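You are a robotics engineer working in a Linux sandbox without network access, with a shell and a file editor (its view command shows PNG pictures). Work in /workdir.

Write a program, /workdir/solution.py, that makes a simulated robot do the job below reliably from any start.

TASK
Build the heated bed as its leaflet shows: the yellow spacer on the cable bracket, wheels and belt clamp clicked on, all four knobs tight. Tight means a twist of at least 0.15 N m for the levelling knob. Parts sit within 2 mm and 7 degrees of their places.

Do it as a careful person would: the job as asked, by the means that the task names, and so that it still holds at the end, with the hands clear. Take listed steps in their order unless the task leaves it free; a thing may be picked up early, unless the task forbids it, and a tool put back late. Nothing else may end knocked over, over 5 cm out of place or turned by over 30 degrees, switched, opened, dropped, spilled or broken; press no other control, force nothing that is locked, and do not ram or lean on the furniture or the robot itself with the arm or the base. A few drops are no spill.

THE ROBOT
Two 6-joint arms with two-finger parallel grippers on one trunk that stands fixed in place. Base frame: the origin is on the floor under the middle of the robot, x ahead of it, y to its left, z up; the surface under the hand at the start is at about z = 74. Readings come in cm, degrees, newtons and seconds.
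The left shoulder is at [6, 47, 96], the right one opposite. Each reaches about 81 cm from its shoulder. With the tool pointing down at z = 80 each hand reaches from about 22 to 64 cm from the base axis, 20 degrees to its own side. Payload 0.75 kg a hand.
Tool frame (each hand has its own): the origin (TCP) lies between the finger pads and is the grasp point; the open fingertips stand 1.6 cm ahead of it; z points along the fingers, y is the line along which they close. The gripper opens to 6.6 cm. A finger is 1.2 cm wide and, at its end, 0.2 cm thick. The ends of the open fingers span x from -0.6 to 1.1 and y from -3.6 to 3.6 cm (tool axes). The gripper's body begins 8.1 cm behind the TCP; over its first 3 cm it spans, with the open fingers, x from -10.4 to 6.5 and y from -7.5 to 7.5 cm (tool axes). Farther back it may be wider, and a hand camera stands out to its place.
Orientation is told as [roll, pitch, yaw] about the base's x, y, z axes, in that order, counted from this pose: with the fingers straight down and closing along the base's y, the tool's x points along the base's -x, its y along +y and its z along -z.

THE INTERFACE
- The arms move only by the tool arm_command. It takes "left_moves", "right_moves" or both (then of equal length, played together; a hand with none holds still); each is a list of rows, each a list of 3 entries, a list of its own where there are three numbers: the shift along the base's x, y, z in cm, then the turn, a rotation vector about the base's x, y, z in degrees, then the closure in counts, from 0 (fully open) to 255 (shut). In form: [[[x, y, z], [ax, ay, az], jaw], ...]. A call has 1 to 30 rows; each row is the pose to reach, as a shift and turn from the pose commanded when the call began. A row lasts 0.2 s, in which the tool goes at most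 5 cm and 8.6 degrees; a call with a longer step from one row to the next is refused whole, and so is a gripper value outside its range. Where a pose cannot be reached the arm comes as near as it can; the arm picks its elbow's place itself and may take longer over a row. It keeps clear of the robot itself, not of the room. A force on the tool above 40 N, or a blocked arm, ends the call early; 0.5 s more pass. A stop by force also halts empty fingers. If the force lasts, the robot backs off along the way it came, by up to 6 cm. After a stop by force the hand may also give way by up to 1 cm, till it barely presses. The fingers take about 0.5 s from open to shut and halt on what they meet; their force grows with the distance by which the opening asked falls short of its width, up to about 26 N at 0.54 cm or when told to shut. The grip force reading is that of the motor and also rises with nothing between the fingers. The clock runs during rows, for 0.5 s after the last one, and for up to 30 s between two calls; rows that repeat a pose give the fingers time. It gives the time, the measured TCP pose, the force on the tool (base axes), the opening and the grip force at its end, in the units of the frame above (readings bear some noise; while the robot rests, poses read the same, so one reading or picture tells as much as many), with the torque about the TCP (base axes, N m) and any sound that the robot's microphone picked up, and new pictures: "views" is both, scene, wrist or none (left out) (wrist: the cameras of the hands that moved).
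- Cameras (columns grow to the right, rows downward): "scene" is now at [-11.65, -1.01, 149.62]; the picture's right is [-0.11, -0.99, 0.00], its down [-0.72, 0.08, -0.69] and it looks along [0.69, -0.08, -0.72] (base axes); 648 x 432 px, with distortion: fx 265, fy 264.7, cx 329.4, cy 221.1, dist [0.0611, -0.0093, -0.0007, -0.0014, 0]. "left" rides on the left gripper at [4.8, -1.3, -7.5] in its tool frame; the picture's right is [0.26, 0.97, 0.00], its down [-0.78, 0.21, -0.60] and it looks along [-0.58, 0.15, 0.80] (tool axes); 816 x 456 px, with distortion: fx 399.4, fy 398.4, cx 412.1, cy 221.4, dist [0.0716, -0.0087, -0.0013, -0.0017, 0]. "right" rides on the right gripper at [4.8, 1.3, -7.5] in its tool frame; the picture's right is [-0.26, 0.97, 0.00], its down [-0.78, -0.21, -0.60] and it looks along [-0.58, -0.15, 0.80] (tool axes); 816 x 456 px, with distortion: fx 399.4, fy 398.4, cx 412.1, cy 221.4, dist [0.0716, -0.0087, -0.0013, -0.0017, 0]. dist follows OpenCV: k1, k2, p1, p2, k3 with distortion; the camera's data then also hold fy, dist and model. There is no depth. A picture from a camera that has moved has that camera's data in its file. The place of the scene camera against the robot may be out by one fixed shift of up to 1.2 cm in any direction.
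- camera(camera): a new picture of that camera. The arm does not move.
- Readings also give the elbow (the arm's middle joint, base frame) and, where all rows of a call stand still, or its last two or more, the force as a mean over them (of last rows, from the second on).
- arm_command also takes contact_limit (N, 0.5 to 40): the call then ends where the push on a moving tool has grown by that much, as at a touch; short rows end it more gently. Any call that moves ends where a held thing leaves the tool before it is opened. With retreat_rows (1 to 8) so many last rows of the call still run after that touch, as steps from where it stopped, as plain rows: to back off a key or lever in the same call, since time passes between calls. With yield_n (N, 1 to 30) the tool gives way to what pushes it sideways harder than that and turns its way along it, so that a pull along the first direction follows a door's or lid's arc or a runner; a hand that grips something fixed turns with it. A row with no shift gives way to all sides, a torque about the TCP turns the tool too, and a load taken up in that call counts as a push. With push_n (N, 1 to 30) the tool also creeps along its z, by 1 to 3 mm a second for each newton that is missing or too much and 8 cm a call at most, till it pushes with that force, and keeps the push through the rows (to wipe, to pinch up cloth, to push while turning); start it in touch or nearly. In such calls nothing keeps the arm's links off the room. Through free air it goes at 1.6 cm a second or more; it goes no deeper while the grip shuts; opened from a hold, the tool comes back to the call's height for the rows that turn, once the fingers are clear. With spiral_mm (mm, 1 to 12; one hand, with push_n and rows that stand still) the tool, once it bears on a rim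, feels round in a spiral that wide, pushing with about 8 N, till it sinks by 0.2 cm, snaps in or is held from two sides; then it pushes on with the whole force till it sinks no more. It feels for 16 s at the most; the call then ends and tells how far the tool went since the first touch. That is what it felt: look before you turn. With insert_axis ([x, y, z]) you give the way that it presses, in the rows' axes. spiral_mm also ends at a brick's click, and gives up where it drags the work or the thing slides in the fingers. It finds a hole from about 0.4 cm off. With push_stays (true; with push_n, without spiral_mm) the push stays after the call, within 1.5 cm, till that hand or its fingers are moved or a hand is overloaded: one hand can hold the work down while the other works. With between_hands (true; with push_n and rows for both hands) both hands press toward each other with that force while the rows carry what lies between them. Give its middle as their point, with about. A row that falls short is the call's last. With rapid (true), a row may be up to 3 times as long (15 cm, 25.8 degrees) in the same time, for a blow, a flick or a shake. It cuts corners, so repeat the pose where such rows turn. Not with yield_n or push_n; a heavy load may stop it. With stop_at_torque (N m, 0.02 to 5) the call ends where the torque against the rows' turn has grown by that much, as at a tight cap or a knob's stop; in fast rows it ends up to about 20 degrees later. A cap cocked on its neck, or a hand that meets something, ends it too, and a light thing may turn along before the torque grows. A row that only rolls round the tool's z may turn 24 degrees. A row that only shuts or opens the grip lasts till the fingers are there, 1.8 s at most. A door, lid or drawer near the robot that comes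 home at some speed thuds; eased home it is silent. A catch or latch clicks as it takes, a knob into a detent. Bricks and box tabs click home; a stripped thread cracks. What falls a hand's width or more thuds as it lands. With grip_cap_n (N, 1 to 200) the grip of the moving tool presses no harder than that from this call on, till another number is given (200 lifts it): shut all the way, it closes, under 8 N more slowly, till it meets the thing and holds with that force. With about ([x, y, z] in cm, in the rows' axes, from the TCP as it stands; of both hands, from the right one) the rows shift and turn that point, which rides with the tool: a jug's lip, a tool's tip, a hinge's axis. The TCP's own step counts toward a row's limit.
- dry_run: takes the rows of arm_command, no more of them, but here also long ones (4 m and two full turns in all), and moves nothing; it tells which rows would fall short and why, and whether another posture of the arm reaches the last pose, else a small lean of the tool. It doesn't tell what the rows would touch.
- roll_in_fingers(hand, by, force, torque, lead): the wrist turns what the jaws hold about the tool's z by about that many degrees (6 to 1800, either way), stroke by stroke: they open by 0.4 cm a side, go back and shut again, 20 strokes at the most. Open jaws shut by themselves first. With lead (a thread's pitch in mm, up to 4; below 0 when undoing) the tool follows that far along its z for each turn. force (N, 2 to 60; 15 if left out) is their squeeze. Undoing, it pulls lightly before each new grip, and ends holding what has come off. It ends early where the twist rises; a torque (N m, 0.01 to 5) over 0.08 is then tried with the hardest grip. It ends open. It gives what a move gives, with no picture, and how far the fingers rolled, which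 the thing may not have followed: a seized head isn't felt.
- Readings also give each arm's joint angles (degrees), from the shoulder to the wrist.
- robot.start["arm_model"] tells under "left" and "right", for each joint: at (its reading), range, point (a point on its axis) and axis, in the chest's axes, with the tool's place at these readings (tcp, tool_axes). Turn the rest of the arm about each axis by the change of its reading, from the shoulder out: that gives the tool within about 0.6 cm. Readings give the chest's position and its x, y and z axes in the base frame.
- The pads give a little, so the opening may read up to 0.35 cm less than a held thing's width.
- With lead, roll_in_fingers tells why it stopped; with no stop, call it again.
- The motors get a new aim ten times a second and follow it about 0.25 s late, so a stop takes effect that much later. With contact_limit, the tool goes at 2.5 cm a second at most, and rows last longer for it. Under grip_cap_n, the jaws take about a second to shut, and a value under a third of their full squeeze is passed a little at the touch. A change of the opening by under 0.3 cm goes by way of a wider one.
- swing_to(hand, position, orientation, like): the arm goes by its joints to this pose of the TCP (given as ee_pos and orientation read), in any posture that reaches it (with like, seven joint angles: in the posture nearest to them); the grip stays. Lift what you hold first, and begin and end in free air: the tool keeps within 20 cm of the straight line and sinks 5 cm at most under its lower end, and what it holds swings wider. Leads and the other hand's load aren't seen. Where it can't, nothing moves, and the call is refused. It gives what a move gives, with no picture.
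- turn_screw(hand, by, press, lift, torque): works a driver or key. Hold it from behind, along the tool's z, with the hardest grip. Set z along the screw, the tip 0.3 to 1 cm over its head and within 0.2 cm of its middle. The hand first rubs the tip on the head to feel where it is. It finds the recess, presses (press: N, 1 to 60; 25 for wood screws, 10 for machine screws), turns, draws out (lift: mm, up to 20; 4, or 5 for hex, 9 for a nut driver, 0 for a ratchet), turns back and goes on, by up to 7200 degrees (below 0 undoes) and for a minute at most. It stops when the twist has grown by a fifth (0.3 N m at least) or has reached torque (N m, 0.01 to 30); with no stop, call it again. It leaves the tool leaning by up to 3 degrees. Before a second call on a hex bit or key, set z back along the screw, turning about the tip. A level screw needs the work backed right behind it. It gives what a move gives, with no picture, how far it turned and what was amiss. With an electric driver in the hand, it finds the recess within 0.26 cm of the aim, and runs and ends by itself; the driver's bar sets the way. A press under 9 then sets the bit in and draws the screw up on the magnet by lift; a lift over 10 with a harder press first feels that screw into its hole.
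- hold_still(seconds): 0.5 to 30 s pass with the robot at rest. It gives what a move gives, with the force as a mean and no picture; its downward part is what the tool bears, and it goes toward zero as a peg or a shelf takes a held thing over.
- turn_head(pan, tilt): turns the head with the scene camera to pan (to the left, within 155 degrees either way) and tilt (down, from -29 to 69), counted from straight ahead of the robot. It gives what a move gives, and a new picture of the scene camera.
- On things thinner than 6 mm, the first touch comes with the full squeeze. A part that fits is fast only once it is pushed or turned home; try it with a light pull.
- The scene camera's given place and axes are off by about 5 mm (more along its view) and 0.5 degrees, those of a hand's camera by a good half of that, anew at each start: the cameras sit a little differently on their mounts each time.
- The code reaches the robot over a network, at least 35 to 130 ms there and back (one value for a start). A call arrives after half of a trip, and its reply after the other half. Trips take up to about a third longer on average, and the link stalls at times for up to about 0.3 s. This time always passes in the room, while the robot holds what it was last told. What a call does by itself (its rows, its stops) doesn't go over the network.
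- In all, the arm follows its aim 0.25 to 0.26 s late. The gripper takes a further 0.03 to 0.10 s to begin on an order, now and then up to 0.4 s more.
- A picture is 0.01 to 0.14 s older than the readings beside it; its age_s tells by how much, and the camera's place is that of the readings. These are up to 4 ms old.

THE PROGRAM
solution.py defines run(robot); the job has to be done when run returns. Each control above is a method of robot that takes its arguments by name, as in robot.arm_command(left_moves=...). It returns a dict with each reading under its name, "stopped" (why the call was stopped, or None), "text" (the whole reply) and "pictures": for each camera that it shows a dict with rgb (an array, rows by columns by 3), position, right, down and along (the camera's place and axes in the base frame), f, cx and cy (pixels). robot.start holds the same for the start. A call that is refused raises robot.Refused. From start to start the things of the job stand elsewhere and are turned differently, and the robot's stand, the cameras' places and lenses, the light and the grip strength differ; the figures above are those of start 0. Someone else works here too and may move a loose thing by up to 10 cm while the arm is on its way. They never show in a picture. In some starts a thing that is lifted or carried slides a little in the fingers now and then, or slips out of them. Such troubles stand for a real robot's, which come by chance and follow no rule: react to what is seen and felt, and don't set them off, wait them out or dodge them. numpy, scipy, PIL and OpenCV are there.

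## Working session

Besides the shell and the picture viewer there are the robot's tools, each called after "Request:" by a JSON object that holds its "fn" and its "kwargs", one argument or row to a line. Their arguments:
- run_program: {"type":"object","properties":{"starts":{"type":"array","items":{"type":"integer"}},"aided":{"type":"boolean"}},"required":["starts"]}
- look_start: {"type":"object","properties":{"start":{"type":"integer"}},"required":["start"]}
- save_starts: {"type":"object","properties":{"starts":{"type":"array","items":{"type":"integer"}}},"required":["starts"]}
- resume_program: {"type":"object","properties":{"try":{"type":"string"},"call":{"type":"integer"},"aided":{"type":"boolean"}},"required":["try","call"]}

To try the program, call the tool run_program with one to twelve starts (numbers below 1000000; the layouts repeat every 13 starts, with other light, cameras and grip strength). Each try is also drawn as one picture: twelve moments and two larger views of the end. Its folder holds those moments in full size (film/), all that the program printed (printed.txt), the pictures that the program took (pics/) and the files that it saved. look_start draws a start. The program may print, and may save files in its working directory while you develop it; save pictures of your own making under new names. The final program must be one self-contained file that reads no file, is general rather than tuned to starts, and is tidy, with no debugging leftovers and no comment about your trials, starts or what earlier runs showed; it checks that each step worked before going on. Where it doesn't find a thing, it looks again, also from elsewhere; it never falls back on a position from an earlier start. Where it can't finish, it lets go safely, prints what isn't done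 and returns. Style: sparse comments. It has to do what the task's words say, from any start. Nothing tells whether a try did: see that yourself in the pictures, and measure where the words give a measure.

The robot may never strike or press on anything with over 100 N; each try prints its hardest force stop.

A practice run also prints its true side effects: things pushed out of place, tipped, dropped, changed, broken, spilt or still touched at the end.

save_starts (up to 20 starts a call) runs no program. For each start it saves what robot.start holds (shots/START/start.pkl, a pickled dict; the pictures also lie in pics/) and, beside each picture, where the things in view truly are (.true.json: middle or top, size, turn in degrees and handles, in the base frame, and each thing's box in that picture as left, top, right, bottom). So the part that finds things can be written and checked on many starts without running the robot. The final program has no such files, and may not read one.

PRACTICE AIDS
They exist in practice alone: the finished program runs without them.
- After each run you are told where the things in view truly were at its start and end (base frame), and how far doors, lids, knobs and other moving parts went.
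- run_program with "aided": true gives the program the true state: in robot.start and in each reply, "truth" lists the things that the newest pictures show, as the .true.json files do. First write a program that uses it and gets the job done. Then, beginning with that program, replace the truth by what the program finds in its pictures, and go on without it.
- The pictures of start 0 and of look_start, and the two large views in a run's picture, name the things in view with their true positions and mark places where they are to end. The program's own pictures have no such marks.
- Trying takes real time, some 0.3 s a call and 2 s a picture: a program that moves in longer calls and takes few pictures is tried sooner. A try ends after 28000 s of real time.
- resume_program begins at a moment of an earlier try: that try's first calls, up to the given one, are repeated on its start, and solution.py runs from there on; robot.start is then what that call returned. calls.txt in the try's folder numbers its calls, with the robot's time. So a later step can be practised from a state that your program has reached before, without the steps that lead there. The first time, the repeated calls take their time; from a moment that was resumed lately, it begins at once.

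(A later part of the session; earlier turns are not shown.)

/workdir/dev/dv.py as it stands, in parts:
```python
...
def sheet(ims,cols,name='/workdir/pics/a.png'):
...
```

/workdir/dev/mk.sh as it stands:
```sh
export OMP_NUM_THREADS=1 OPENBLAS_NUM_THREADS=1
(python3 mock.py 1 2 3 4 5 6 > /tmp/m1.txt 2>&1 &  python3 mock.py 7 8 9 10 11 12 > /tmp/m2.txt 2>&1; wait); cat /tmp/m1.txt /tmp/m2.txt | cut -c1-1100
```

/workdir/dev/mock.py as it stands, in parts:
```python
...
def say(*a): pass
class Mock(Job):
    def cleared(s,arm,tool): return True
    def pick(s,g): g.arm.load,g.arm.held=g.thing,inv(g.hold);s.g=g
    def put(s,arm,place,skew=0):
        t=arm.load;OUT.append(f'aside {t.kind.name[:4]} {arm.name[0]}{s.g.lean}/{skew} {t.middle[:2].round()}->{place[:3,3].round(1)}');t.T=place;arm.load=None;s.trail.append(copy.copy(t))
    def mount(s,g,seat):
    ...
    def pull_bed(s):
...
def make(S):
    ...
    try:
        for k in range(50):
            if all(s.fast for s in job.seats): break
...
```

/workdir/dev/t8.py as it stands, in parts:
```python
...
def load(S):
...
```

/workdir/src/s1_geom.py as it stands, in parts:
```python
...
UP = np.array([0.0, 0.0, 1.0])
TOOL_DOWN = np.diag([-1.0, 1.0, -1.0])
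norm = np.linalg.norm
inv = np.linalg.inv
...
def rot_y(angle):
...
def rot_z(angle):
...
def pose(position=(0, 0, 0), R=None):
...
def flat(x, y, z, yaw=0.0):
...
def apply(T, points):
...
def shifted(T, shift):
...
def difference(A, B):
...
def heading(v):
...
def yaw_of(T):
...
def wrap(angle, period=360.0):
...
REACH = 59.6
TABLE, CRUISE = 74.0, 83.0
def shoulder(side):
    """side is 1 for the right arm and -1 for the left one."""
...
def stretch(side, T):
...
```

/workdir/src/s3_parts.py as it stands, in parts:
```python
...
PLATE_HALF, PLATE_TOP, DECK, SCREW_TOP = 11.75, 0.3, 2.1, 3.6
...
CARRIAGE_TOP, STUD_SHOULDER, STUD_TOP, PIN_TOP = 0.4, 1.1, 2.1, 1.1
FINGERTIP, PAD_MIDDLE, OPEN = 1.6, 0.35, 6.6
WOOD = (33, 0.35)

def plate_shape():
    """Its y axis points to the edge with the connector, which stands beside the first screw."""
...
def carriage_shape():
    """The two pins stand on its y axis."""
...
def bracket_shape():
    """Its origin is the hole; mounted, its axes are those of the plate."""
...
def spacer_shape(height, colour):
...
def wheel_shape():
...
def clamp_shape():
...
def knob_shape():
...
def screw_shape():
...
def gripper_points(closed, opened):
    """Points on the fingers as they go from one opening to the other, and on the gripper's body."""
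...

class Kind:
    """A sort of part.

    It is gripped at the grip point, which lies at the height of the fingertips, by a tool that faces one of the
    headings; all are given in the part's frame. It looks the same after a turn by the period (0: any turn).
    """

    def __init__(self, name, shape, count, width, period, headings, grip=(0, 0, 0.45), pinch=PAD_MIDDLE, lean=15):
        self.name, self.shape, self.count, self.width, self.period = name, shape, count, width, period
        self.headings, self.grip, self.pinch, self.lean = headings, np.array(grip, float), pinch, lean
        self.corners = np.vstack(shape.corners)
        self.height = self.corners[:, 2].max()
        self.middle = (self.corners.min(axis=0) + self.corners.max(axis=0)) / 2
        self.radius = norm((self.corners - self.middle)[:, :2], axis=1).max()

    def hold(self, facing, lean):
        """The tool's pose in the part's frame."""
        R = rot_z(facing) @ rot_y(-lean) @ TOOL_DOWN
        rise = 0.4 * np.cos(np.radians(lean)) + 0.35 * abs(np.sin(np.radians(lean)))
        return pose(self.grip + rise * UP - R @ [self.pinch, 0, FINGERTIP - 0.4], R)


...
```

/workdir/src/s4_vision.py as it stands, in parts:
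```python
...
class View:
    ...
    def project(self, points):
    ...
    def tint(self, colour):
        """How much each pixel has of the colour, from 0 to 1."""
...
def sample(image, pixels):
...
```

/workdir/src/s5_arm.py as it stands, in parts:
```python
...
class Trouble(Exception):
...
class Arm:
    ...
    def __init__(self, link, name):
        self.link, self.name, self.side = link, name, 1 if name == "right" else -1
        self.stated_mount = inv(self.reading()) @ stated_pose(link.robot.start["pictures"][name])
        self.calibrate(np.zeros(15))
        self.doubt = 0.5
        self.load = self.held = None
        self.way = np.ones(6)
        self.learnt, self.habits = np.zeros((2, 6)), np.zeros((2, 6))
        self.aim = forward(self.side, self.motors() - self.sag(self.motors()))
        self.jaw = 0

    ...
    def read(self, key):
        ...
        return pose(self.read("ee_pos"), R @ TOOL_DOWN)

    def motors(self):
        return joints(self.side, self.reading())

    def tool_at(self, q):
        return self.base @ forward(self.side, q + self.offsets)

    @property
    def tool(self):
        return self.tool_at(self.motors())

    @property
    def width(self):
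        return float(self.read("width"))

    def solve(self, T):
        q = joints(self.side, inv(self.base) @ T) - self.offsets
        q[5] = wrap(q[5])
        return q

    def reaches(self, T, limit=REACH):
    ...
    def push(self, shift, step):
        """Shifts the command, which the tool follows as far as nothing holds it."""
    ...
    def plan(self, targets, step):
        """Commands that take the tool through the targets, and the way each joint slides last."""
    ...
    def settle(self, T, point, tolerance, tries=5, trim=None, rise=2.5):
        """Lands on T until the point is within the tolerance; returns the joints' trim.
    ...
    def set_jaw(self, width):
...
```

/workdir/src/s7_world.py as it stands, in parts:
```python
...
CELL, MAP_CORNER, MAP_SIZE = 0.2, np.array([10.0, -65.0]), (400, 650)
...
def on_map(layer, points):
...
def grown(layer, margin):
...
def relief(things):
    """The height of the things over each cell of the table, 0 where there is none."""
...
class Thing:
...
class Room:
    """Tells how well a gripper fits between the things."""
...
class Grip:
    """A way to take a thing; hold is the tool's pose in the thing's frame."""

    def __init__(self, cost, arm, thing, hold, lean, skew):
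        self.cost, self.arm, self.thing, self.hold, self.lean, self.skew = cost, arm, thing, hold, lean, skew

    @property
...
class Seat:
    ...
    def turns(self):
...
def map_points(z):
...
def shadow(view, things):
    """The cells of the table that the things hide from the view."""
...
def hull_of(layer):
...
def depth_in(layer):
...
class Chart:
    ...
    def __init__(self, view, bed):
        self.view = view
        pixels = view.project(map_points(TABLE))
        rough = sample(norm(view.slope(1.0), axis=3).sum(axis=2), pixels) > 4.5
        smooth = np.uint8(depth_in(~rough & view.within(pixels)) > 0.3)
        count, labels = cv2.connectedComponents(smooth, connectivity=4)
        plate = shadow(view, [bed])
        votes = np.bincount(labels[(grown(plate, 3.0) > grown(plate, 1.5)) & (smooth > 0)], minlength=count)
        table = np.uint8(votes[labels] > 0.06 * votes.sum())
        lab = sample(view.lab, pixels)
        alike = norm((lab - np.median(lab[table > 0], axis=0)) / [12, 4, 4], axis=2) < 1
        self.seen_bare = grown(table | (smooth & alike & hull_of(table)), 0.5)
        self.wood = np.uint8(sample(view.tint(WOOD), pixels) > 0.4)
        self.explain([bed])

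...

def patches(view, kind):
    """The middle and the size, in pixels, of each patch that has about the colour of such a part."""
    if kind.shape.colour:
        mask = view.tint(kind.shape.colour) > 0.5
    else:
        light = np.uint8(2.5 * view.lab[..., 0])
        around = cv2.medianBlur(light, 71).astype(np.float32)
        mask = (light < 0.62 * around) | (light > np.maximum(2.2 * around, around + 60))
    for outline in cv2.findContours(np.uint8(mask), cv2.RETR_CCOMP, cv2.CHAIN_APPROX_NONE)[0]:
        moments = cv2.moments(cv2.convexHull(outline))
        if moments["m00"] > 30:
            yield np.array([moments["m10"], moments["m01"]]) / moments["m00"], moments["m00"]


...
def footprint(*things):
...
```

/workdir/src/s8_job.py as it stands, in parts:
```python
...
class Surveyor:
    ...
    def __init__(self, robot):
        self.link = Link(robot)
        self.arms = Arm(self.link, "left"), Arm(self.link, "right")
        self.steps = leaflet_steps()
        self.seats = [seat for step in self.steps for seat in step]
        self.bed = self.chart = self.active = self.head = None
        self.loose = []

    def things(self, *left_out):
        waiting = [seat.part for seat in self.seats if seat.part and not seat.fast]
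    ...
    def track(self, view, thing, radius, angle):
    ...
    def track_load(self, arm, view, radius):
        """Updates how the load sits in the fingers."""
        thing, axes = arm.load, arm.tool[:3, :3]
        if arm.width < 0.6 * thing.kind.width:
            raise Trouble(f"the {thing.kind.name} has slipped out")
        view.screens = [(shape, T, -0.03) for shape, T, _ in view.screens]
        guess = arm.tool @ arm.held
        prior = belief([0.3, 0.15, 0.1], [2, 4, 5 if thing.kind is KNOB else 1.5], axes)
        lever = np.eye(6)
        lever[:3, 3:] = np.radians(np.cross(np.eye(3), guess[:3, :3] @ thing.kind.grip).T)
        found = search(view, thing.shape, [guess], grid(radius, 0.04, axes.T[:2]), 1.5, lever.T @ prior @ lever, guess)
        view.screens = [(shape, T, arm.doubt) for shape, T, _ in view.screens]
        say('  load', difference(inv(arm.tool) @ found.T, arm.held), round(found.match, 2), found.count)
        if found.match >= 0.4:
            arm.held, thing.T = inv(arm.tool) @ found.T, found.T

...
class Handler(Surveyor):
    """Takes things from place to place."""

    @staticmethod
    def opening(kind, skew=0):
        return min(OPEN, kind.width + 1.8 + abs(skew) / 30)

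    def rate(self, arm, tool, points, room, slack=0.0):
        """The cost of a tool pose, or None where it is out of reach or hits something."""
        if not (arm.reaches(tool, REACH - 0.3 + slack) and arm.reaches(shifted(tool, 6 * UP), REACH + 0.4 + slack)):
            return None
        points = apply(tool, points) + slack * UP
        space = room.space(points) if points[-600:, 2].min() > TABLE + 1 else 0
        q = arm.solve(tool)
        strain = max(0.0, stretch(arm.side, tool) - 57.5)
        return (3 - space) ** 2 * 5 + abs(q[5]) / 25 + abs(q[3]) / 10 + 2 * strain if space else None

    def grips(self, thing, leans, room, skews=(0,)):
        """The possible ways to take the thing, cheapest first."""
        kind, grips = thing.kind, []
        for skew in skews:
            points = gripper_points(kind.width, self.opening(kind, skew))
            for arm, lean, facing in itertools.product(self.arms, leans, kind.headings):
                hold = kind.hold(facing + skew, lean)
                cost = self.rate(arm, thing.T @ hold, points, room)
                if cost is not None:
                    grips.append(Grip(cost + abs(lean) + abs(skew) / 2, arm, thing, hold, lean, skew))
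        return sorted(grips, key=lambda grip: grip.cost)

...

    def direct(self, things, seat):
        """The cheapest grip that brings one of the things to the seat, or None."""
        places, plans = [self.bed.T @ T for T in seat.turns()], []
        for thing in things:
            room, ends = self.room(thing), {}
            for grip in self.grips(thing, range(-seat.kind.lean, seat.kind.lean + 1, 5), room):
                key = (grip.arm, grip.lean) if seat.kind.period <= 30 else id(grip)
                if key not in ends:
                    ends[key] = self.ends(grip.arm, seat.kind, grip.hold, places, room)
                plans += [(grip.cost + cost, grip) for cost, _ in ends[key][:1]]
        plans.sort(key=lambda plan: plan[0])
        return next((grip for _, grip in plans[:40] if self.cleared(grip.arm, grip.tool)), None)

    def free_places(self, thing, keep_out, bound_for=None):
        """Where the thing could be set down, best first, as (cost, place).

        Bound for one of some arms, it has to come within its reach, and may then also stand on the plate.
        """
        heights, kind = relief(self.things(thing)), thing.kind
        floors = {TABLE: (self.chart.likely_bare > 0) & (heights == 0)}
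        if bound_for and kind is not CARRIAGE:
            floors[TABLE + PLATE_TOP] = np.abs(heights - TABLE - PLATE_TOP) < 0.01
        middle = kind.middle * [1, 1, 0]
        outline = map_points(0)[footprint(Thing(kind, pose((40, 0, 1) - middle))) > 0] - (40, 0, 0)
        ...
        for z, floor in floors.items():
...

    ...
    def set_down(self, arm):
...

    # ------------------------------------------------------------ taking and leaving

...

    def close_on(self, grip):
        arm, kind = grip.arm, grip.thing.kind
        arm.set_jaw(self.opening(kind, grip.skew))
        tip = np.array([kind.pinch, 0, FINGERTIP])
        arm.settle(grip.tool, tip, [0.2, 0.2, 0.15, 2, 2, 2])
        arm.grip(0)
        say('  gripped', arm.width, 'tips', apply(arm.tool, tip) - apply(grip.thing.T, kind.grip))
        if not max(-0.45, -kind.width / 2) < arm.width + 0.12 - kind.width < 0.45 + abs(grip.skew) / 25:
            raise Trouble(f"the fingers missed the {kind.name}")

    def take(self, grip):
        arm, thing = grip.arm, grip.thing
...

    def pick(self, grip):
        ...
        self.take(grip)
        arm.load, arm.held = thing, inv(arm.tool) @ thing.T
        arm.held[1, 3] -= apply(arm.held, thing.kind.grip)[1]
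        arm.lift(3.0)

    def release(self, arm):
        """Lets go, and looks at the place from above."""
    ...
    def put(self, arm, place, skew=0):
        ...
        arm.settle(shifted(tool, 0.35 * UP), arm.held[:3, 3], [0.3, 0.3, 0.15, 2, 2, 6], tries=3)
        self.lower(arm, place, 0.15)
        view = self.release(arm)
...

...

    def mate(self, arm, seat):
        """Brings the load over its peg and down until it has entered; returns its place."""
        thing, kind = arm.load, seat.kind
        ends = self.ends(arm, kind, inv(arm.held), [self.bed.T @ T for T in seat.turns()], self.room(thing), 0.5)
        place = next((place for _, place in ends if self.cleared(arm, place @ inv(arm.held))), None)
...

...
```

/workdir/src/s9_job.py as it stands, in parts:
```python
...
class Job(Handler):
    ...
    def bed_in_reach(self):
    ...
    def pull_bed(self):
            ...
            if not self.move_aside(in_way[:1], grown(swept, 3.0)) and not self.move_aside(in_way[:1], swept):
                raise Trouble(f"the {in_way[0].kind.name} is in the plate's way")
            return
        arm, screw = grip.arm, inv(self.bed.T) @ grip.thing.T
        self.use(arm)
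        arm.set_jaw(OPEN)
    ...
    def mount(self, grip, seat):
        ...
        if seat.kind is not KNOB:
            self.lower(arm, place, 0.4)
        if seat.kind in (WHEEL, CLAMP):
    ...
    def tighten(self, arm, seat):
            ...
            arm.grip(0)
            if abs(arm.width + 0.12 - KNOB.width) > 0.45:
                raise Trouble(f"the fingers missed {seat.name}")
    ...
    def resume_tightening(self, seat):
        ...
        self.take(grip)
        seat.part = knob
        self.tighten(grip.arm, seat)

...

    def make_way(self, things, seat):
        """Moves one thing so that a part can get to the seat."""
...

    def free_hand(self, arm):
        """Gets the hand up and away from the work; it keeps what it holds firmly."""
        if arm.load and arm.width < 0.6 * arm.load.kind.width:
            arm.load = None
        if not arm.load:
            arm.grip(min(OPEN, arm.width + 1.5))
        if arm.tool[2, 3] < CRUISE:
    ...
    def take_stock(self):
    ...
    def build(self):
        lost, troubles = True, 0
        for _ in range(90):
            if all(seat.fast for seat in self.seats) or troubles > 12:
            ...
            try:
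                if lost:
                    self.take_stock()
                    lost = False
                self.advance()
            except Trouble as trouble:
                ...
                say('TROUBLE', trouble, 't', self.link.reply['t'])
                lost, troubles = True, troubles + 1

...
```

View /workdir/pics/a.png

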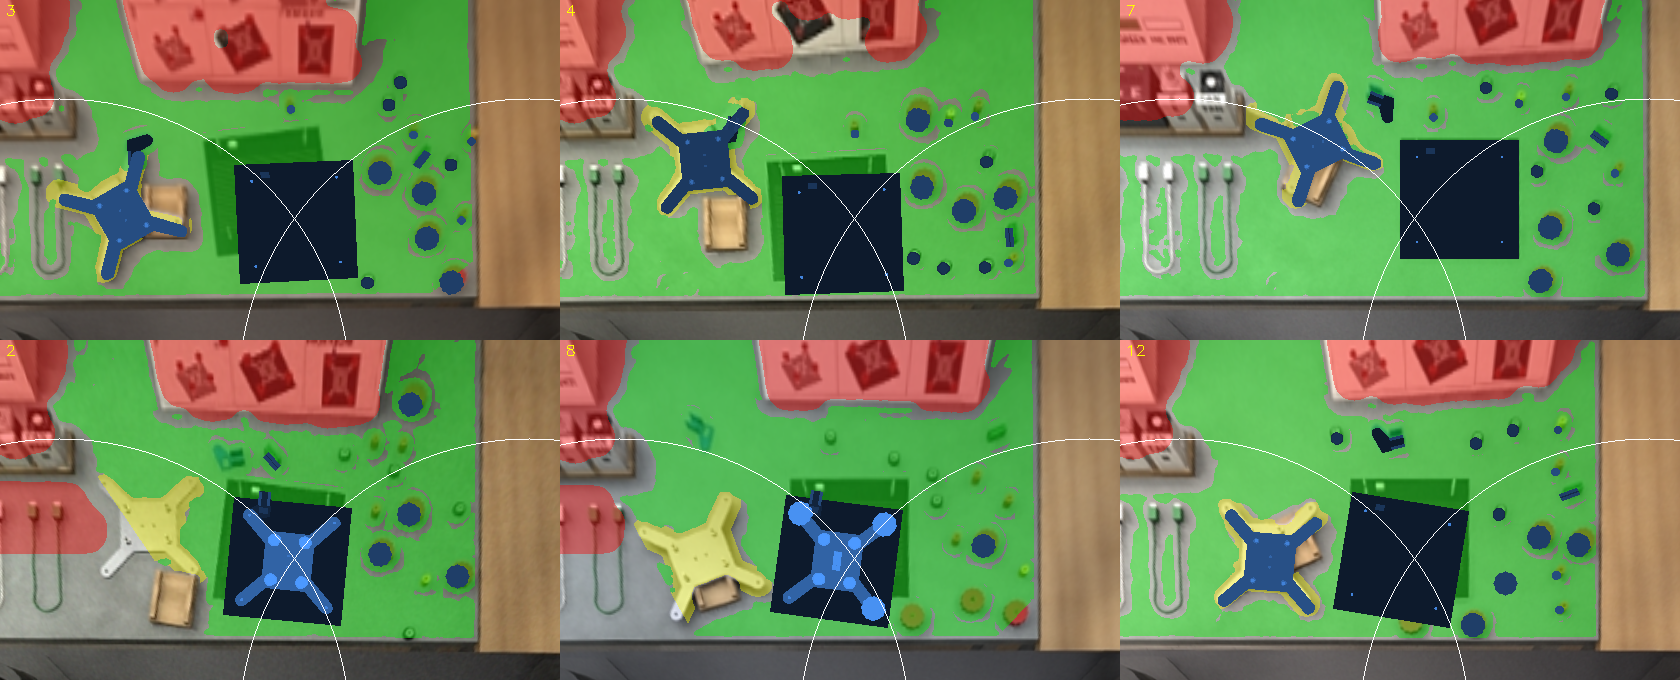

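```bash
cd /workdir; cat > dev/ed.py <<'E'
def sub(f,a,b,all=False):
    import glob
    p=glob.glob(f'/workdir/src/{f}*.py')[0];s=open(p).read();assert a in s,(p,a);assert all or s.count(a)==1,('ambiguous',a);open(p,'w').write(s.replace(a,b))
def between(f,a,b,new):
    import glob
    p=glob.glob(f'/workdir/src/{f}*.py')[0];s=open(p).read();i=s.index(a);j=s.index(b,i) if b else len(s);open(p,'w').write(s[:i]+new+s[j:])
E
cd dev; python3 - <<'E'
from ed import *
between('s3','class Kind:',None,'''class Pinch:
    """Where a part is gripped, in its own frame.

    The fingertips come to the point, the tool faces one of the headings, and the part lies at pad on the tool's x.
    """

    def __init__(self, width, headings, point=(0, 0, 0.45), pad=PAD_MIDDLE):
        self.width, self.headings, self.point, self.pad = width, headings, np.array(point, float), pad

    def hold(self, facing, lean):
        """The tool's pose in the part's frame."""
        R = rot_z(facing) @ rot_y(-lean) @ TOOL_DOWN
        rise = 0.4 * np.cos(np.radians(lean)) + 0.35 * abs(np.sin(np.radians(lean)))
        return pose(self.point + rise * UP - R @ [self.pad, 0, FINGERTIP - 0.4], R)

    def opening(self, skew=0):
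        return min(OPEN, self.width + 1.8 + abs(skew) / 30)


class Kind:
    """A sort of part. It looks the same after a turn by the period (0: any turn).

    It is mounted with its first pinch, by a tool that leans by no more than the given angle.
    """

    def __init__(self, name, shape, period, lean, *pinches):
        self.name, self.shape, self.period, self.lean, self.pinches = name, shape, period, lean, pinches
        self.corners = np.vstack(shape.corners)
        self.height = self.corners[:, 2].max()
        self.middle = (self.corners.min(axis=0) + self.corners.max(axis=0)) / 2
        self.radius = norm((self.corners - self.middle)[:, :2], axis=1).max()


PLATE = plate_shape()
ALL_ROUND = range(0, 360, 15)
BRACKET = Kind("bracket", bracket_shape(), 360, 25,
               Pinch(2.2, (90, 270), (2.7, 3.3, 0.45)), Pinch(2.6, (0, 180), (1.8, 3.5, 0.5)))
SHORT_SPACER = Kind("yellow spacer", spacer_shape(1.5, (47, 0.6)), 0, 15, Pinch(1.6, ALL_ROUND))
TALL_SPACER = Kind("orange spacer", spacer_shape(1.8, (16, 0.6)), 0, 15, Pinch(1.6, ALL_ROUND))
CARRIAGE = Kind("carriage", carriage_shape(), 180, 0, Pinch(2.5, (0, 180), (0, 0, CARRIAGE_TOP + 0.15)))
WHEEL = Kind("wheel", wheel_shape(), 0, 15, Pinch(2.35, ALL_ROUND, (0, 0, 0.35)))
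CLAMP = Kind("belt clamp", clamp_shape(), 180, 15, Pinch(1.4, (90, 270)), Pinch(3.6, (0, 180)))
KNOB = Kind("knob", knob_shape(), 30, 0, Pinch(4.65, range(15, 360, 30), pad=0.05))
SCREW = Kind("screw", screw_shape(), 0, 20, Pinch(0.4, ALL_ROUND, (0, 0, SCREW_TOP - 0.7)))
KINDS = (BRACKET, SHORT_SPACER, TALL_SPACER, CARRIAGE, WHEEL, CLAMP, KNOB)
''')
sub('s3','WOOD = (33, 0.35)','WOOD, REST_TOP = (33, 0.35), 1.8')
sub('s5','self.load = self.held = None','self.load = self.held = self.pinch = None')
sub('s5','''    def solve(self, T):''','''    @property
    def holding(self):
        return bool(self.load) and self.width > 0.6 * self.pinch.width

    def solve(self, T):''')
sub('s7','''    def __init__(self, cost, arm, thing, hold, lean, skew):
        self.cost, self.arm, self.thing, self.hold, self.lean, self.skew = cost, arm, thing, hold, lean, skew
''','''    def __init__(self, arm, thing, pinch, facing, lean, skew):
        self.arm, self.thing, self.pinch, self.lean, self.skew = arm, thing, pinch, lean, skew
        self.hold, self.cost = pinch.hold(facing + skew, lean), abs(lean) + abs(skew) / 2
''')
between('s7','        self.seen_bare = grown(','def patches','''        x, y, width, height = cv2.boundingRect(table)
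        table[y:y + height, x:x + width] |= (smooth & alike)[y:y + height, x:x + width]
        self.seen_bare = grown(table, 0.5)
        self.wood = np.uint8(sample(view.tint(WOOD), pixels) > 0.4)
        self.explain([bed])

    def explain(self, things):
        """Takes the known things off the chart. Under the carriage there may be the table or the wooden rest."""
        table = hull_of(self.seen_bare)
        level = shadow(self.view, [thing for thing in things if thing.kind is not CARRIAGE])
        carriage = shadow(self.view, [thing for thing in things if thing.kind is CARRIAGE])
        wood = self.wood & ~grown(level, 0.8)
        self.bare = (self.seen_bare | grown(level, 1.4)) & table & ~wood
        self.maybe_bare = self.bare | (grown(carriage, 1.4) & table & ~wood)
        self.low = self.maybe_bare | (grown(np.uint8(depth_in(wood | carriage) > 1.6), 3.6) & table)
        depth = depth_in((self.low | wood) == 0) * (map_points(0)[..., 0] > 45)
        self.heights = np.float32(TABLE + 1.8 * depth) * grown(np.uint8(depth > 4.5), 3.6)
        self.area = grown(table, 4.0) * (self.heights == 0)


''')
sub('s8','''        if arm.width < 0.6 * thing.kind.width:''','''        if not arm.holding:''')
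sub('s8','guess[:3, :3] @ thing.kind.grip','guess[:3, :3] @ arm.pinch.point')
between('s8','''    @staticmethod
    def opening''','''    def rate''','')
between('s8','    def grips(','    def cleared','''    def grips(self, thing, leans, room, any_way=False):
        """The possible ways to take the thing, cheapest first: with its first pinch and squarely, or in any way."""
        grips, pinches = [], thing.kind.pinches
        skews = (0, 12, -12, 24, -24) if any_way and len(pinches) > 1 else (0,)
        for pinch, skew in itertools.product(pinches if any_way else pinches[:1], skews):
            points = gripper_points(pinch.width, pinch.opening(skew))
            for arm, lean, facing in itertools.product(self.arms, leans, pinch.headings):
                grip = Grip(arm, thing, pinch, facing, lean, skew)
                cost = self.rate(arm, grip.tool, points, room)
                if cost is not None:
                    grip.cost += cost + 3 * pinches.index(pinch)
                    grips.append(grip)
        return sorted(grips, key=lambda grip: grip.cost)

    def ends(self, arm, pinch, hold, places, room, slack=0.0):
        """The first of the places, given as (cost, place), that suit this hold; the best comes first."""
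        points = gripper_points(pinch.width, pinch.width + 1.1)
        rated = ((cost, self.rate(arm, place @ hold, points, room, slack), place) for cost, place in places
                 if stretch(arm.side, place @ hold) < REACH + 1)
        fitting = itertools.islice(((a + b, place) for a, b, place in rated if b is not None), 80)
        return sorted(fitting, key=lambda item: item[0])

    def places_at(self, seat):
        return [(0, self.bed.T @ T) for T in seat.turns()]

''')
between('s8','    def direct(','    # ------------------------------------------------------------ taking','''    def direct(self, thing, seat, room):
        """The grips that bring the thing to the seat, cheapest first."""
        grips, ends = [], {}
        for grip in self.grips(thing, range(-seat.kind.lean, seat.kind.lean + 1, 5), room):
            key = (grip.arm, grip.lean) if seat.kind.period <= 30 else grip
            if key not in ends:
                ends[key] = self.ends(grip.arm, grip.pinch, grip.hold, self.places_at(seat), room)
            if ends[key]:
                grip.cost += ends[key][0][0]
                grips.append(grip)
        return sorted(grips, key=lambda grip: grip.cost)

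    def free_places(self, thing, keep_out, bound_for=None):
        """Where the thing could be set down, best first, as (cost, place).

        Bound for one of some arms, given with a cost each, it has to come within its reach and may stand on the plate.
        """
        heights, kind = relief(self.things(thing)), thing.kind
        floors = [(0.0, 0, self.chart.bare * (heights == 0))]
        if kind is CARRIAGE:
            floors.append((REST_TOP, 6, self.chart.low * (heights == 0)))
        elif bound_for:
            plate = grown(footprint(self.bed), 1.0 * (kind is KNOB))
            floors.append((PLATE_TOP, 15 if kind is WHEEL else 3, plate * (heights < TABLE + PLATE_TOP + 0.01)))
        middle = kind.middle * [1, 1, 0]
        outline = map_points(0)[footprint(Thing(kind, pose((40, 0, 1) - middle))) > 0] - (40, 0, 0)
        outline, places = outline[np.linspace(0, len(outline) - 1, 150).astype(int)], []
        for level, extra, floor in floors:
            depth, every = depth_in(floor * (keep_out == 0)), 3 if level == PLATE_TOP else 6
            spots = map_points(TABLE + level)[::every, ::every][depth[::every, ::every] > 1.2]
            reach = [(norm((spots - shoulder(arm.side))[:, :2], axis=1), cost)
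                     for arm, cost in (bound_for or dict.fromkeys(self.arms, 0)).items()]
            costs = np.min([cost + np.maximum(far - 54, 0) + 1e3 * (far > 58.5) for far, cost in reach], axis=0)
            costs += extra + np.maximum(30 - spots[:, 0], 0) + 0.15 * norm(spots - thing.middle, axis=1)
            usable = (costs < 1e3) & (spots[:, 0] > 25.5)
            spots, costs = spots[usable], costs[usable]
            for yaw in range(0, 360, 30 if kind is KNOB else 15):
                clear = on_map(depth, spots[:, None] + outline @ rot_z(yaw).T).min(axis=1)
                rated = costs + 4 * np.maximum(3 - clear, 0)
                places += [(rated[k], spots[k], yaw) for k in np.flatnonzero(clear > 0.7)]
        places.sort(key=lambda item: item[0])
        return [(cost, flat(*spot, yaw) @ pose(-middle)) for cost, spot, yaw in places[:8000]]

    def move_aside(self, things, keep_out=0, seat=None):
        """Takes one of the things to a free place, from which it can get to the seat if one is given.

        Returns whether there was a way.
        """
        plans, bound_for = [], None
        if seat:
            there = Thing(seat.kind, self.bed.T @ seat.T)
            bound_for = {grip.arm: grip.cost for grip in self.direct(there, seat, self.room())[::-1]}
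        for thing in things:
            room, places, tried = self.room(thing), self.free_places(thing, keep_out, bound_for), []
            for grip in self.grips(thing, range(0, 1 if thing.kind is CARRIAGE else 46, 5), room, any_way=True)[:150]:
                key = grip.arm, grip.pinch, grip.lean
                if key not in tried and len(tried) < 6 and self.cleared(grip.arm, grip.tool):
                    tried.append(key)
                    ends = self.ends(grip.arm, grip.pinch, grip.hold, places, room)
                    plans += [(grip.cost + cost, grip, place, room) for cost, place in ends[:40:2]]
        checked = []
        for cost, grip, place, room in sorted(plans, key=lambda plan: plan[0])[:60]:
            onward = [next.cost for next in self.direct(Thing(seat.kind, place), seat, room)] if seat else [0]
            if onward and self.cleared(grip.arm, place @ grip.hold):
                checked.append((cost + onward[0], grip, place))
            if len(checked) == (6 if seat else 1):
                break
        if checked:
            cost, grip, place = min(checked, key=lambda plan: plan[0])
            say('ASIDE', grip.thing.kind.name, grip.arm.name, 'lean', grip.lean, 'skew', grip.skew, 'w', grip.pinch.width, grip.thing.middle, '->', place[:3, 3], round(cost), 't', self.link.reply['t'])
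            self.pick(grip)
            self.put(grip.arm, place, grip.skew)
        return bool(checked)

    def set_down(self, arm):
        thing = arm.load
        for _, place in self.ends(arm, arm.pinch, inv(arm.held), self.free_places(thing, 0), self.room(thing)):
            if self.cleared(arm, place @ inv(arm.held)):
                return self.put(arm, place)
        raise Trouble(f"there is no room for the {thing.kind.name}")

''')
sub('s8','[next.cost for next in','[onward.cost for onward in')
between('s8','    def close_on','    def take(','''    def close_on(self, grip):
        arm, pinch = grip.arm, grip.pinch
        arm.set_jaw(pinch.opening(grip.skew))
        tip = np.array([pinch.pad, 0, FINGERTIP])
        arm.settle(grip.tool, tip, [0.2, 0.2, 0.15, 2, 2, 2])
        arm.grip(0)
        say('  gripped', arm.width, 'tips', apply(arm.tool, tip) - apply(grip.thing.T, pinch.point))
        if not max(-0.45, -pinch.width / 2) < arm.width + 0.12 - pinch.width < 0.45 + abs(grip.skew) / 25:
            raise Trouble(f"the fingers missed the {grip.thing.kind.name}")

''')
sub('s8','''        arm.load, arm.held = thing, inv(arm.tool) @ thing.T
        arm.held[1, 3] -= apply(arm.held, thing.kind.grip)[1]''','''        arm.load, arm.held, arm.pinch = thing, inv(arm.tool) @ thing.T, grip.pinch
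        arm.held[1, 3] -= apply(arm.held, grip.pinch.point)[1]''')
between('s8','        self.lower(arm, place, 0.15)','    def mate(','''        self.lower(arm, place if place[2, 3] < TABLE + 1 else shifted(place, -REST_TOP * UP), 0.7, 0.15)
        view = self.release(arm)
        thing.T = flat(*thing.T[:2, 3], place[2, 3], yaw_of(thing.T))
        if thing.kind is not CARRIAGE:
            self.track(view, thing, 1.2, 15 + abs(skew))

    @staticmethod
    def lower(arm, place, most, step):
        """Lets the load down, by the most at a time, till it has got to the place or bears lightly on something."""
        gap = (arm.tool @ arm.held - place)[2, 3]
        for _ in range(5):
            depth = min(max(gap, 0) + 0.3, most)
            arm.push(-depth * UP, step)
            before, gap = gap, (arm.tool @ arm.held - place)[2, 3]
            say('  lowered', difference(arm.tool @ arm.held, place), arm.read('force'))
            if gap < 0.1 or before - gap < 0.3 * depth:
                break

''')
sub('s8','''        ends = self.ends(arm, kind, inv(arm.held), [self.bed.T @ T for T in seat.turns()], self.room(thing), 0.5)''','''        ends = self.ends(arm, arm.pinch, inv(arm.held), self.places_at(seat), self.room(thing), 0.5)''')
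sub('s9','self.lower(arm, place, 0.4)','self.lower(arm, place, 2.0, 0.4)')
sub('s9','KNOB.width','arm.pinch.width')
sub('s9','''        seat.part = knob
''','''        seat.part, grip.arm.pinch = knob, grip.pinch
''')
sub('s9','self.chart.likely_bare','self.chart.maybe_bare')
sub('s9','''        if arm.load and arm.width < 0.6 * arm.load.kind.width:
            arm.load = None
        if not arm.load:
''','''        if not arm.holding:
            arm.load = None
''')
sub('s9','''                raise Trouble(f"the {in_way[0].kind.name} is in the plate's way")
            return
''','''                raise Trouble(f"the {in_way[0].kind.name} is in the plate's way")
            self.lost = in_way[0].kind is CARRIAGE
            return
''')
between('s9','    def make_way','    def free_hand','''    def uncover(self, covered):
        carriage = [thing for thing in self.loose if thing.kind is CARRIAGE]
        if not self.move_aside(carriage, grown(footprint(*covered), 3.0) if covered else footprint(*carriage)):
            raise Trouble("the carriage may lie on a part, and there is no room for it")
        self.lost = True

    def clear_round(self, things):
        for thing in things:
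            near = [other for other in self.loose if other is not thing
                    and norm(other.middle - thing.middle) < other.kind.radius + 8]
            if self.move_aside(near, grown(footprint(thing), 8.0)):
                return True
        return False

    def fill(self, seat):
        """Mounts a part in the seat, or makes one move that has to come before that."""
        things = [thing for thing in self.loose if thing.kind is seat.kind]
        carriage = footprint(*[thing for thing in self.loose if thing.kind is CARRIAGE and seat.kind is not CARRIAGE])
        free = [thing for thing in things if not np.any(footprint(thing) & carriage)]
        grips = [grip for thing in free for grip in self.direct(thing, seat, self.room(thing))]
        for grip in sorted(grips, key=lambda grip: grip.cost)[:40]:
            if self.cleared(grip.arm, grip.tool):
                return self.mount(grip, seat)
        if not free and carriage.any():
            return self.uncover(things)
        if not (self.move_aside(free, seat=seat) or self.clear_round(free)):
            raise Trouble(f"the {seat.kind.name} cannot be taken" if free else f"no {seat.kind.name} was found")

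    def advance(self):
        """Does the next thing that the leaflet asks for; of a step's seats, the farthest comes first."""
        seats = next([seat for seat in step if not seat.fast] for step in self.steps if not all(s.fast for s in step))
        begun = [seat for seat in seats if seat.part]
        if begun:
            self.resume_tightening(begun[0])
        elif not self.bed_in_reach():
            self.pull_bed()
        else:
            self.fill(max(seats, key=lambda seat: min(norm((self.bed.T @ seat.T)[:3, 3] - shoulder(s)) for s in (1, -1))))

''')
sub('s9','''        lost, troubles = True, 0
''','''        troubles = 0
''')
sub('s9','''                if lost:
                    self.take_stock()
                    lost = False
''','''                if self.lost:
                    self.take_stock()
                    self.lost = False
''')
sub('s9','lost, troubles = True, troubles + 1','self.lost, troubles = True, troubles + 1')
sub('s8','''        self.loose = []

    def things''','''        self.loose, self.lost = [], True

    def things''')
E
sed -i 's/g.arm.load,g.arm.held=g.thing,inv(g.hold);s.g=g/g.arm.load,g.arm.held,g.arm.pinch=g.thing,inv(g.hold),g.pinch;s.g=g/; s/{s.g.lean}\/{skew}/{s.g.lean}\/{skew}\/{t.kind.pinches.index(s.g.pinch)}/; s/range(50)/range(34)/' mock.py; bash mk.sh
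```

```text
1 18s aside brac l15/0/1 [59. 19.]->[54.9 27.2 74. ] | br:l15c26 | aside yell r15/0/0 [ 63. -17.]->[37.6  3.4 74.3] | ye:l0c8 | or:r0c5 | or:r5c14 | aside oran r20/0/0 [ 61. -13.]->[ 50.8 -19.4  74. ] | or:r0c5 | ca:l0c7 | wh:l0c9 | wh:r0c6 | wh:r0c7 | wh:r10c18 | be:r0c10 | aside knob r0/0/0 [ 26. -29.]->[30.4 -0.8 74.3] | kn:l0c4 | kn:r0c0 | aside knob r0/0/0 [ 34. -34.]->[30.4 -0.8 74.3] | kn:l0c2 | kn:r0c1
2 15s pull l0 [-3.  -1.5] -> 39.6,1.3,2 | br:l25c41 | aside yell r0/0/0 [ 36. -26.]->[32.2 -0.2 74.3] | ye:l0c6 | or:r0c6 | or:r10c17 | or:r-15c37 | ca:l0c3 | wh:r0c8 | wh:r15c22 | wh:r0c5 | aside whee r25/0/0 [ 60. -10.]->[ 56.8 -31.4  74. ] | wh:r5c12 | aside belt l30/0/1 [60.  4.]->[56.8 29.8 74. ] | be:l0c10 | aside knob r0/0/0 [ 41. -17.]->[30.4  2.2 74.3] | kn:l0c2 | kn:r0c1 | kn:r0c1 | aside knob r35/0/0 [ 71. -23.]->[30.4  2.8 74.3] | kn:l0c2
3 1s pull r0 [-6.5 -5. ] -> 39.6,-0.4,-4 | TROUBLE the carriage may lie on a part, and there is no room for it
4 1s pull r0 [-3.  -2.5] -> 37.2,2.3,-1 | TROUBLE the carriage may lie on a part, and there is no room for it
5 21s aside brac l5/0/0 [62. 22.]->[38.5 -6.2 74.3] | br:r0c11 | ye:r-15c40 | aside oran r0/0/0 [ 34. -17.]->[31.  -0.8 74.3] | or:l0c5 | or:r0c5 | aside oran r25/0/0 [ 62. -11.]->[41.8  7.  74.3] | or:l0c5 | ca:l0c4 | wh:r0c5 | wh:r15c21 | wh:r0c5 | aside whee l35/0/0 [62.  6.]->[53.2 15.4 74. ] | wh:l0c5 | be:r0c10 | kn:r0c3 | aside knob r0/0/0 [ 30. -33.]->[29.2 -0.8 74.3] | kn:l0c2 | kn:r0c0 | aside knob r25/0/0 [57. -5.]->[29.2 15.4 74. ] | kn:l0c1
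6 15s aside whee r0/0/0 [27. -6.]->[ 49.6 -19.4  74. ] | aside knob l0/0/0 [27.  6.]->[50.8 21.4 74. ] | pull r10 [-5.5  0.5] -> 40.0,2.7,-9 | br:l10c16 | aside yell r0/0/0 [ 40. -29.]->[32.8  0.4 74.3] | ye:l0c6 | or:r0c6 | or:r0c5 | aside oran r0/0/0 [ 33. -28.]->[32.8  0.4 74.3] | or:l0c5 | ca:l0c5 | wh:r5c11 | wh:r-15c30 | wh:r0c6 | wh:r10c17 | aside belt l25/-12/0 [62. 16.]->[58.  34.6 74. ] | be:l0c7 | kn:l0c1 | kn:r0c0 | kn:r0c1 | aside knob r25/0/0 [ 61. -10.]->[31.   4.6 74.3] | kn:l0c2
7 20s aside carr l0/0/0 [55. 19.]->[56.8 20.2 75.8] | pull l0 [-7.5  6.5] -> 36.7,-2.3,1 | aside brac l35/0/1 [62.  7.]->[37.1 13.9 74. ] | br:l-5c16 | aside yell r15/0/0 [ 63. -21.]->[37.   2.8 74.3] | ye:l0c5 | or:r0c5 | or:r10c15 | aside oran r35/0/0 [60. -4.]->[ 50.8 -18.2  74. ] | or:r0c5 | ca:l0c5 | wh:r5c11 | wh:r0c5 | wh:r5c12 | aside whee r30/0/0 [ 66. -14.]->[ 52.  -20.6  74. ] | wh:r0c5 | be:r0c9 | aside knob r0/0/0 [ 28. -25.]->[27.4 -2.6 74.3] | kn:l0c2 | kn:r0c0 | kn:r0c0 | kn:r0c1
8 31s pull r10 [-5.5  1.5] -> 39.7,3.5,-7 | aside brac l10/0/1 [64. 31.]->[54.9 30.8 74. ] | br:l-5c18 | or:r0c8 | aside yell r0/0/0 [ 37. -33.]->[32.2  0.4 74.3] | ye:l0c5 | or:r0c5 | aside oran r0/0/0 [ 51. -30.]->[32.8  0.4 74.3] | or:l0c6 | ca:l0c4 | wh:r5c12 | aside whee r5/0/0 [ 56. -15.]->[31.   5.2 74.3] | wh:l0c7 | aside whee r25/0/0 [59. -8.]->[ 40.  -13.4  74. ] | wh:r0c5 | aside whee l45/0/0 [64.  5.]->[56.8 29.8 74. ] | wh:l0c5 | aside belt r10/0/1 [ 64. -28.]->[31.   5.2 74.3] | be:l0c14 | kn:r0c2 | aside knob r0/0/0 [ 28. -11.]->[30.4  4.6 74.3] | kn:l0c2 | kn:r0c1 | aside knob r0/0/0 [ 43. -26.]->[30.4  4.6 74.3] | kn:l0c2
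9 15s pull l0 [-1.5  2.5] -> 37.3,-1.7,-2 | aside brac l0/0/0 [58. 15.]->[53.5 27.3 74. ] | br:l10c16 | aside yell r0/0/0 [ 22. -38.]->[31.  -0.8 74.3] | ye:l0c5 | or:r0c6 | or:r0c9 | or:r10c16 | ca:l0c5 | wh:r5c12 | wh:r0c5 | wh:r15c21 | aside whee r25/0/0 [56. -3.]->[ 35.2 -18.2  74. ] | wh:r0c5 | be:r0c8 | aside knob r0/0/0 [ 23. -15.]->[28.  -2.  74.3] | kn:l0c2 | kn:r0c0 | kn:r0c3 | kn:r0c1
10 22s pull l0 [-2.5  2.5] -> 38.0,-1.5,1 | aside brac l45/24/0 [62.  4.]->[42.8 -5.2 74.3] | br:r0c5 | aside oran r0/0/0 [ 30. -24.]->[31.  -0.8 74.3] | or:l0c7 | or:r0c5 | aside oran r25/0/0 [ 62. -12.]->[41.2  6.4 74.3] | or:l0c5 | ye:r0c9 | ca:l0c6 | wh:r5c13 | wh:r0c5 | wh:r0c5 | wh:r0c5 | aside belt r25/0/0 [ 70. -36.]->[ 58.  -32.6  74. ] | be:r0c7 | aside knob r0/0/0 [ 45. -27.]->[28.6 -0.2 74.3] | kn:l0c4 | kn:r0c0 | aside knob r0/0/0 [ 36. -35.]->[28.6 -0.2 74.3] | kn:l0c4 | aside knob r15/0/0 [ 64. -21.]->[ 56.8 -29.   74. ] | kn:r0c1
11 15s pull l0 [-3.5  3.5] -> 40.5,-0.5,0 | aside brac l0/0/0 [58. 17.]->[40.9  2.9 74.3] | br:l15c27 | aside yell r0/0/0 [ 60. -34.]->[35.2  1.6 74.3] | ye:l0c7 | or:r0c6 | or:r10c16 | aside oran r30/0/0 [60. -6.]->[ 48.4 -17.   74. ] | or:r0c5 | ca:l0c5 | wh:r15c22 | wh:r0c7 | wh:r0c8 | wh:r15c23 | be:r10c21 | aside knob r0/0/0 [ 25. -13.]->[31.  -0.8 74.3] | kn:l0c3 | kn:r0c0 | aside knob r0/0/0 [ 39. -31.]->[31.  -0.8 74.3] | kn:l0c2 | kn:r0c1
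12 1s aside knob r0/0/0 [27.  1.]->[ 35.2 -18.2  74. ] | pull r10 [-5.5  0.5] -> 40.0,2.7,-9 | TROUBLE the bracket cannot be taken
```

```bash
cd /workdir/dev; cat > t11.py <<'E'
from mock import *
ims=[]
for S in (3,4,12):
    job=make(S)
    try:
        for k in range(50): job.advance()
    except Trouble as e: pass
    c=job.chart;im=(sample(c.view.rgb,c.view.project(map_points(74.)))[...,::-1]*255).astype(np.uint8).copy()
    im[c.bare>0]=im[c.bare>0]*.6+np.array([0,100,0]);m=c.low>c.bare;im[m]=im[m]*.6+np.array([0,100,100]);m=c.heights>0;im[m]=im[m]*.6+np.array([0,0,100])
    h=relief(job.things());im[h>0]=np.clip((h[h>0]-73.5)*55,0,255)[:,None]*[1,.6,.3]
    im=im[::-1,::-1].copy()
    ims.append(im[30:370,30:590]);cv2.putText(ims[-1],str(S),(5,15),0,.5,(0,255,255))
    t=[t for t in job.loose if t.kind is (CARRIAGE if S<12 else BRACKET)][0];b=[t for t in job.loose if t.kind is BRACKET]
    print(S,len(job.grips(t,[0] if S<12 else range(0,46,5),job.room(t),True)),len(job.free_places(t,grown(footprint(*b),3.0))),len(job.free_places(t,0)),yaw_of(t.T))
    if S==12:
        for g in job.grips(t,range(0,61,5),Room(np.zeros(MAP_SIZE,np.float32)),True)[:5]: print(g.arm.name,g.lean,g.skew,g.pinch.width,g.cost)
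sheet(ims,3)
E
python3 t11.py
```

```text
3 2 0 6 119.99999999999999
4 2 0 0 96.00000000000001
12 0 4403 4403 -167.0
wrote /workdir/pics/a.png (340, 1680, 3)
```

View /workdir/pics/a.png

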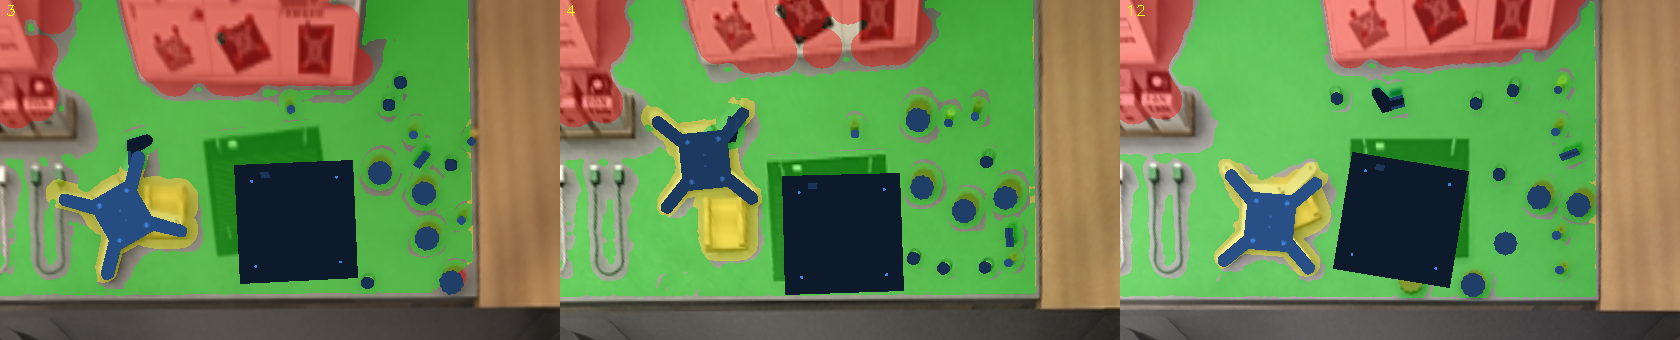

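```bash
cd /workdir/dev; python3 - <<'E'
from mock import *
st=pickle.load(open('/workdir/shots/12/start.pkl','rb'))
for j in st['arm_model']['left']['joints'] if 'joints' in st['arm_model']['left'] else st['arm_model']['left']: print(j)
job=make(12);arm=job.arms[0]
for lean in range(20,61,5):
    for d in np.arange(80,55,-.1):
        p=shoulder(-1)*[1,1,0]+[d,0,74.45];T=pose(p)@KNOB.pinches[0].hold(0,lean);T=shifted(T,-.45*UP)
        if arm.reaches(T,REACH-.3): print(lean,round(d,1),arm.solve(T).round(1),round(stretch(-1,T),1));break
b=[t for t in job.loose if t.kind is BRACKET][0]
for p in BRACKET.pinches: q=apply(b.T,p.point);print(q,norm((q-shoulder(-1))[:2]),heading(q-shoulder(-1)),[wrap(h+yaw_of(b.T)) for h in p.headings])
E
```

```text
at
range
point
axis
slides
tcp
tool_axes
20 65.9 [-0.  65.7 39.8 -0.  54.5  0. ] 58.7
25 67.4 [-0.  65.7 41.2 -0.  48.1  0. ] 58.5
30 68.8 [-0.  65.8 42.7 -0.  41.5  0. ] 58.3
35 70.0 [-0.  65.8 44.8 -0.  34.4  0. ] 58.0
40 71.0 [-0.  65.7 47.2 -0.  27.1  0. ] 57.6
45 71.9 [-0.  66.  49.3 -0.  19.8  0. ] 57.3
50 72.4 [-0.  65.8 52.5 -0.  11.7  0. ] 56.7
[63.347  3.668 74.45 ] 71.87710198716219 -37.0754748319005 [-77.0, 103.0]
[64.268  3.675 74.5  ] 72.61025401489226 -36.632125352047204 [-167.0, 13.0]
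```

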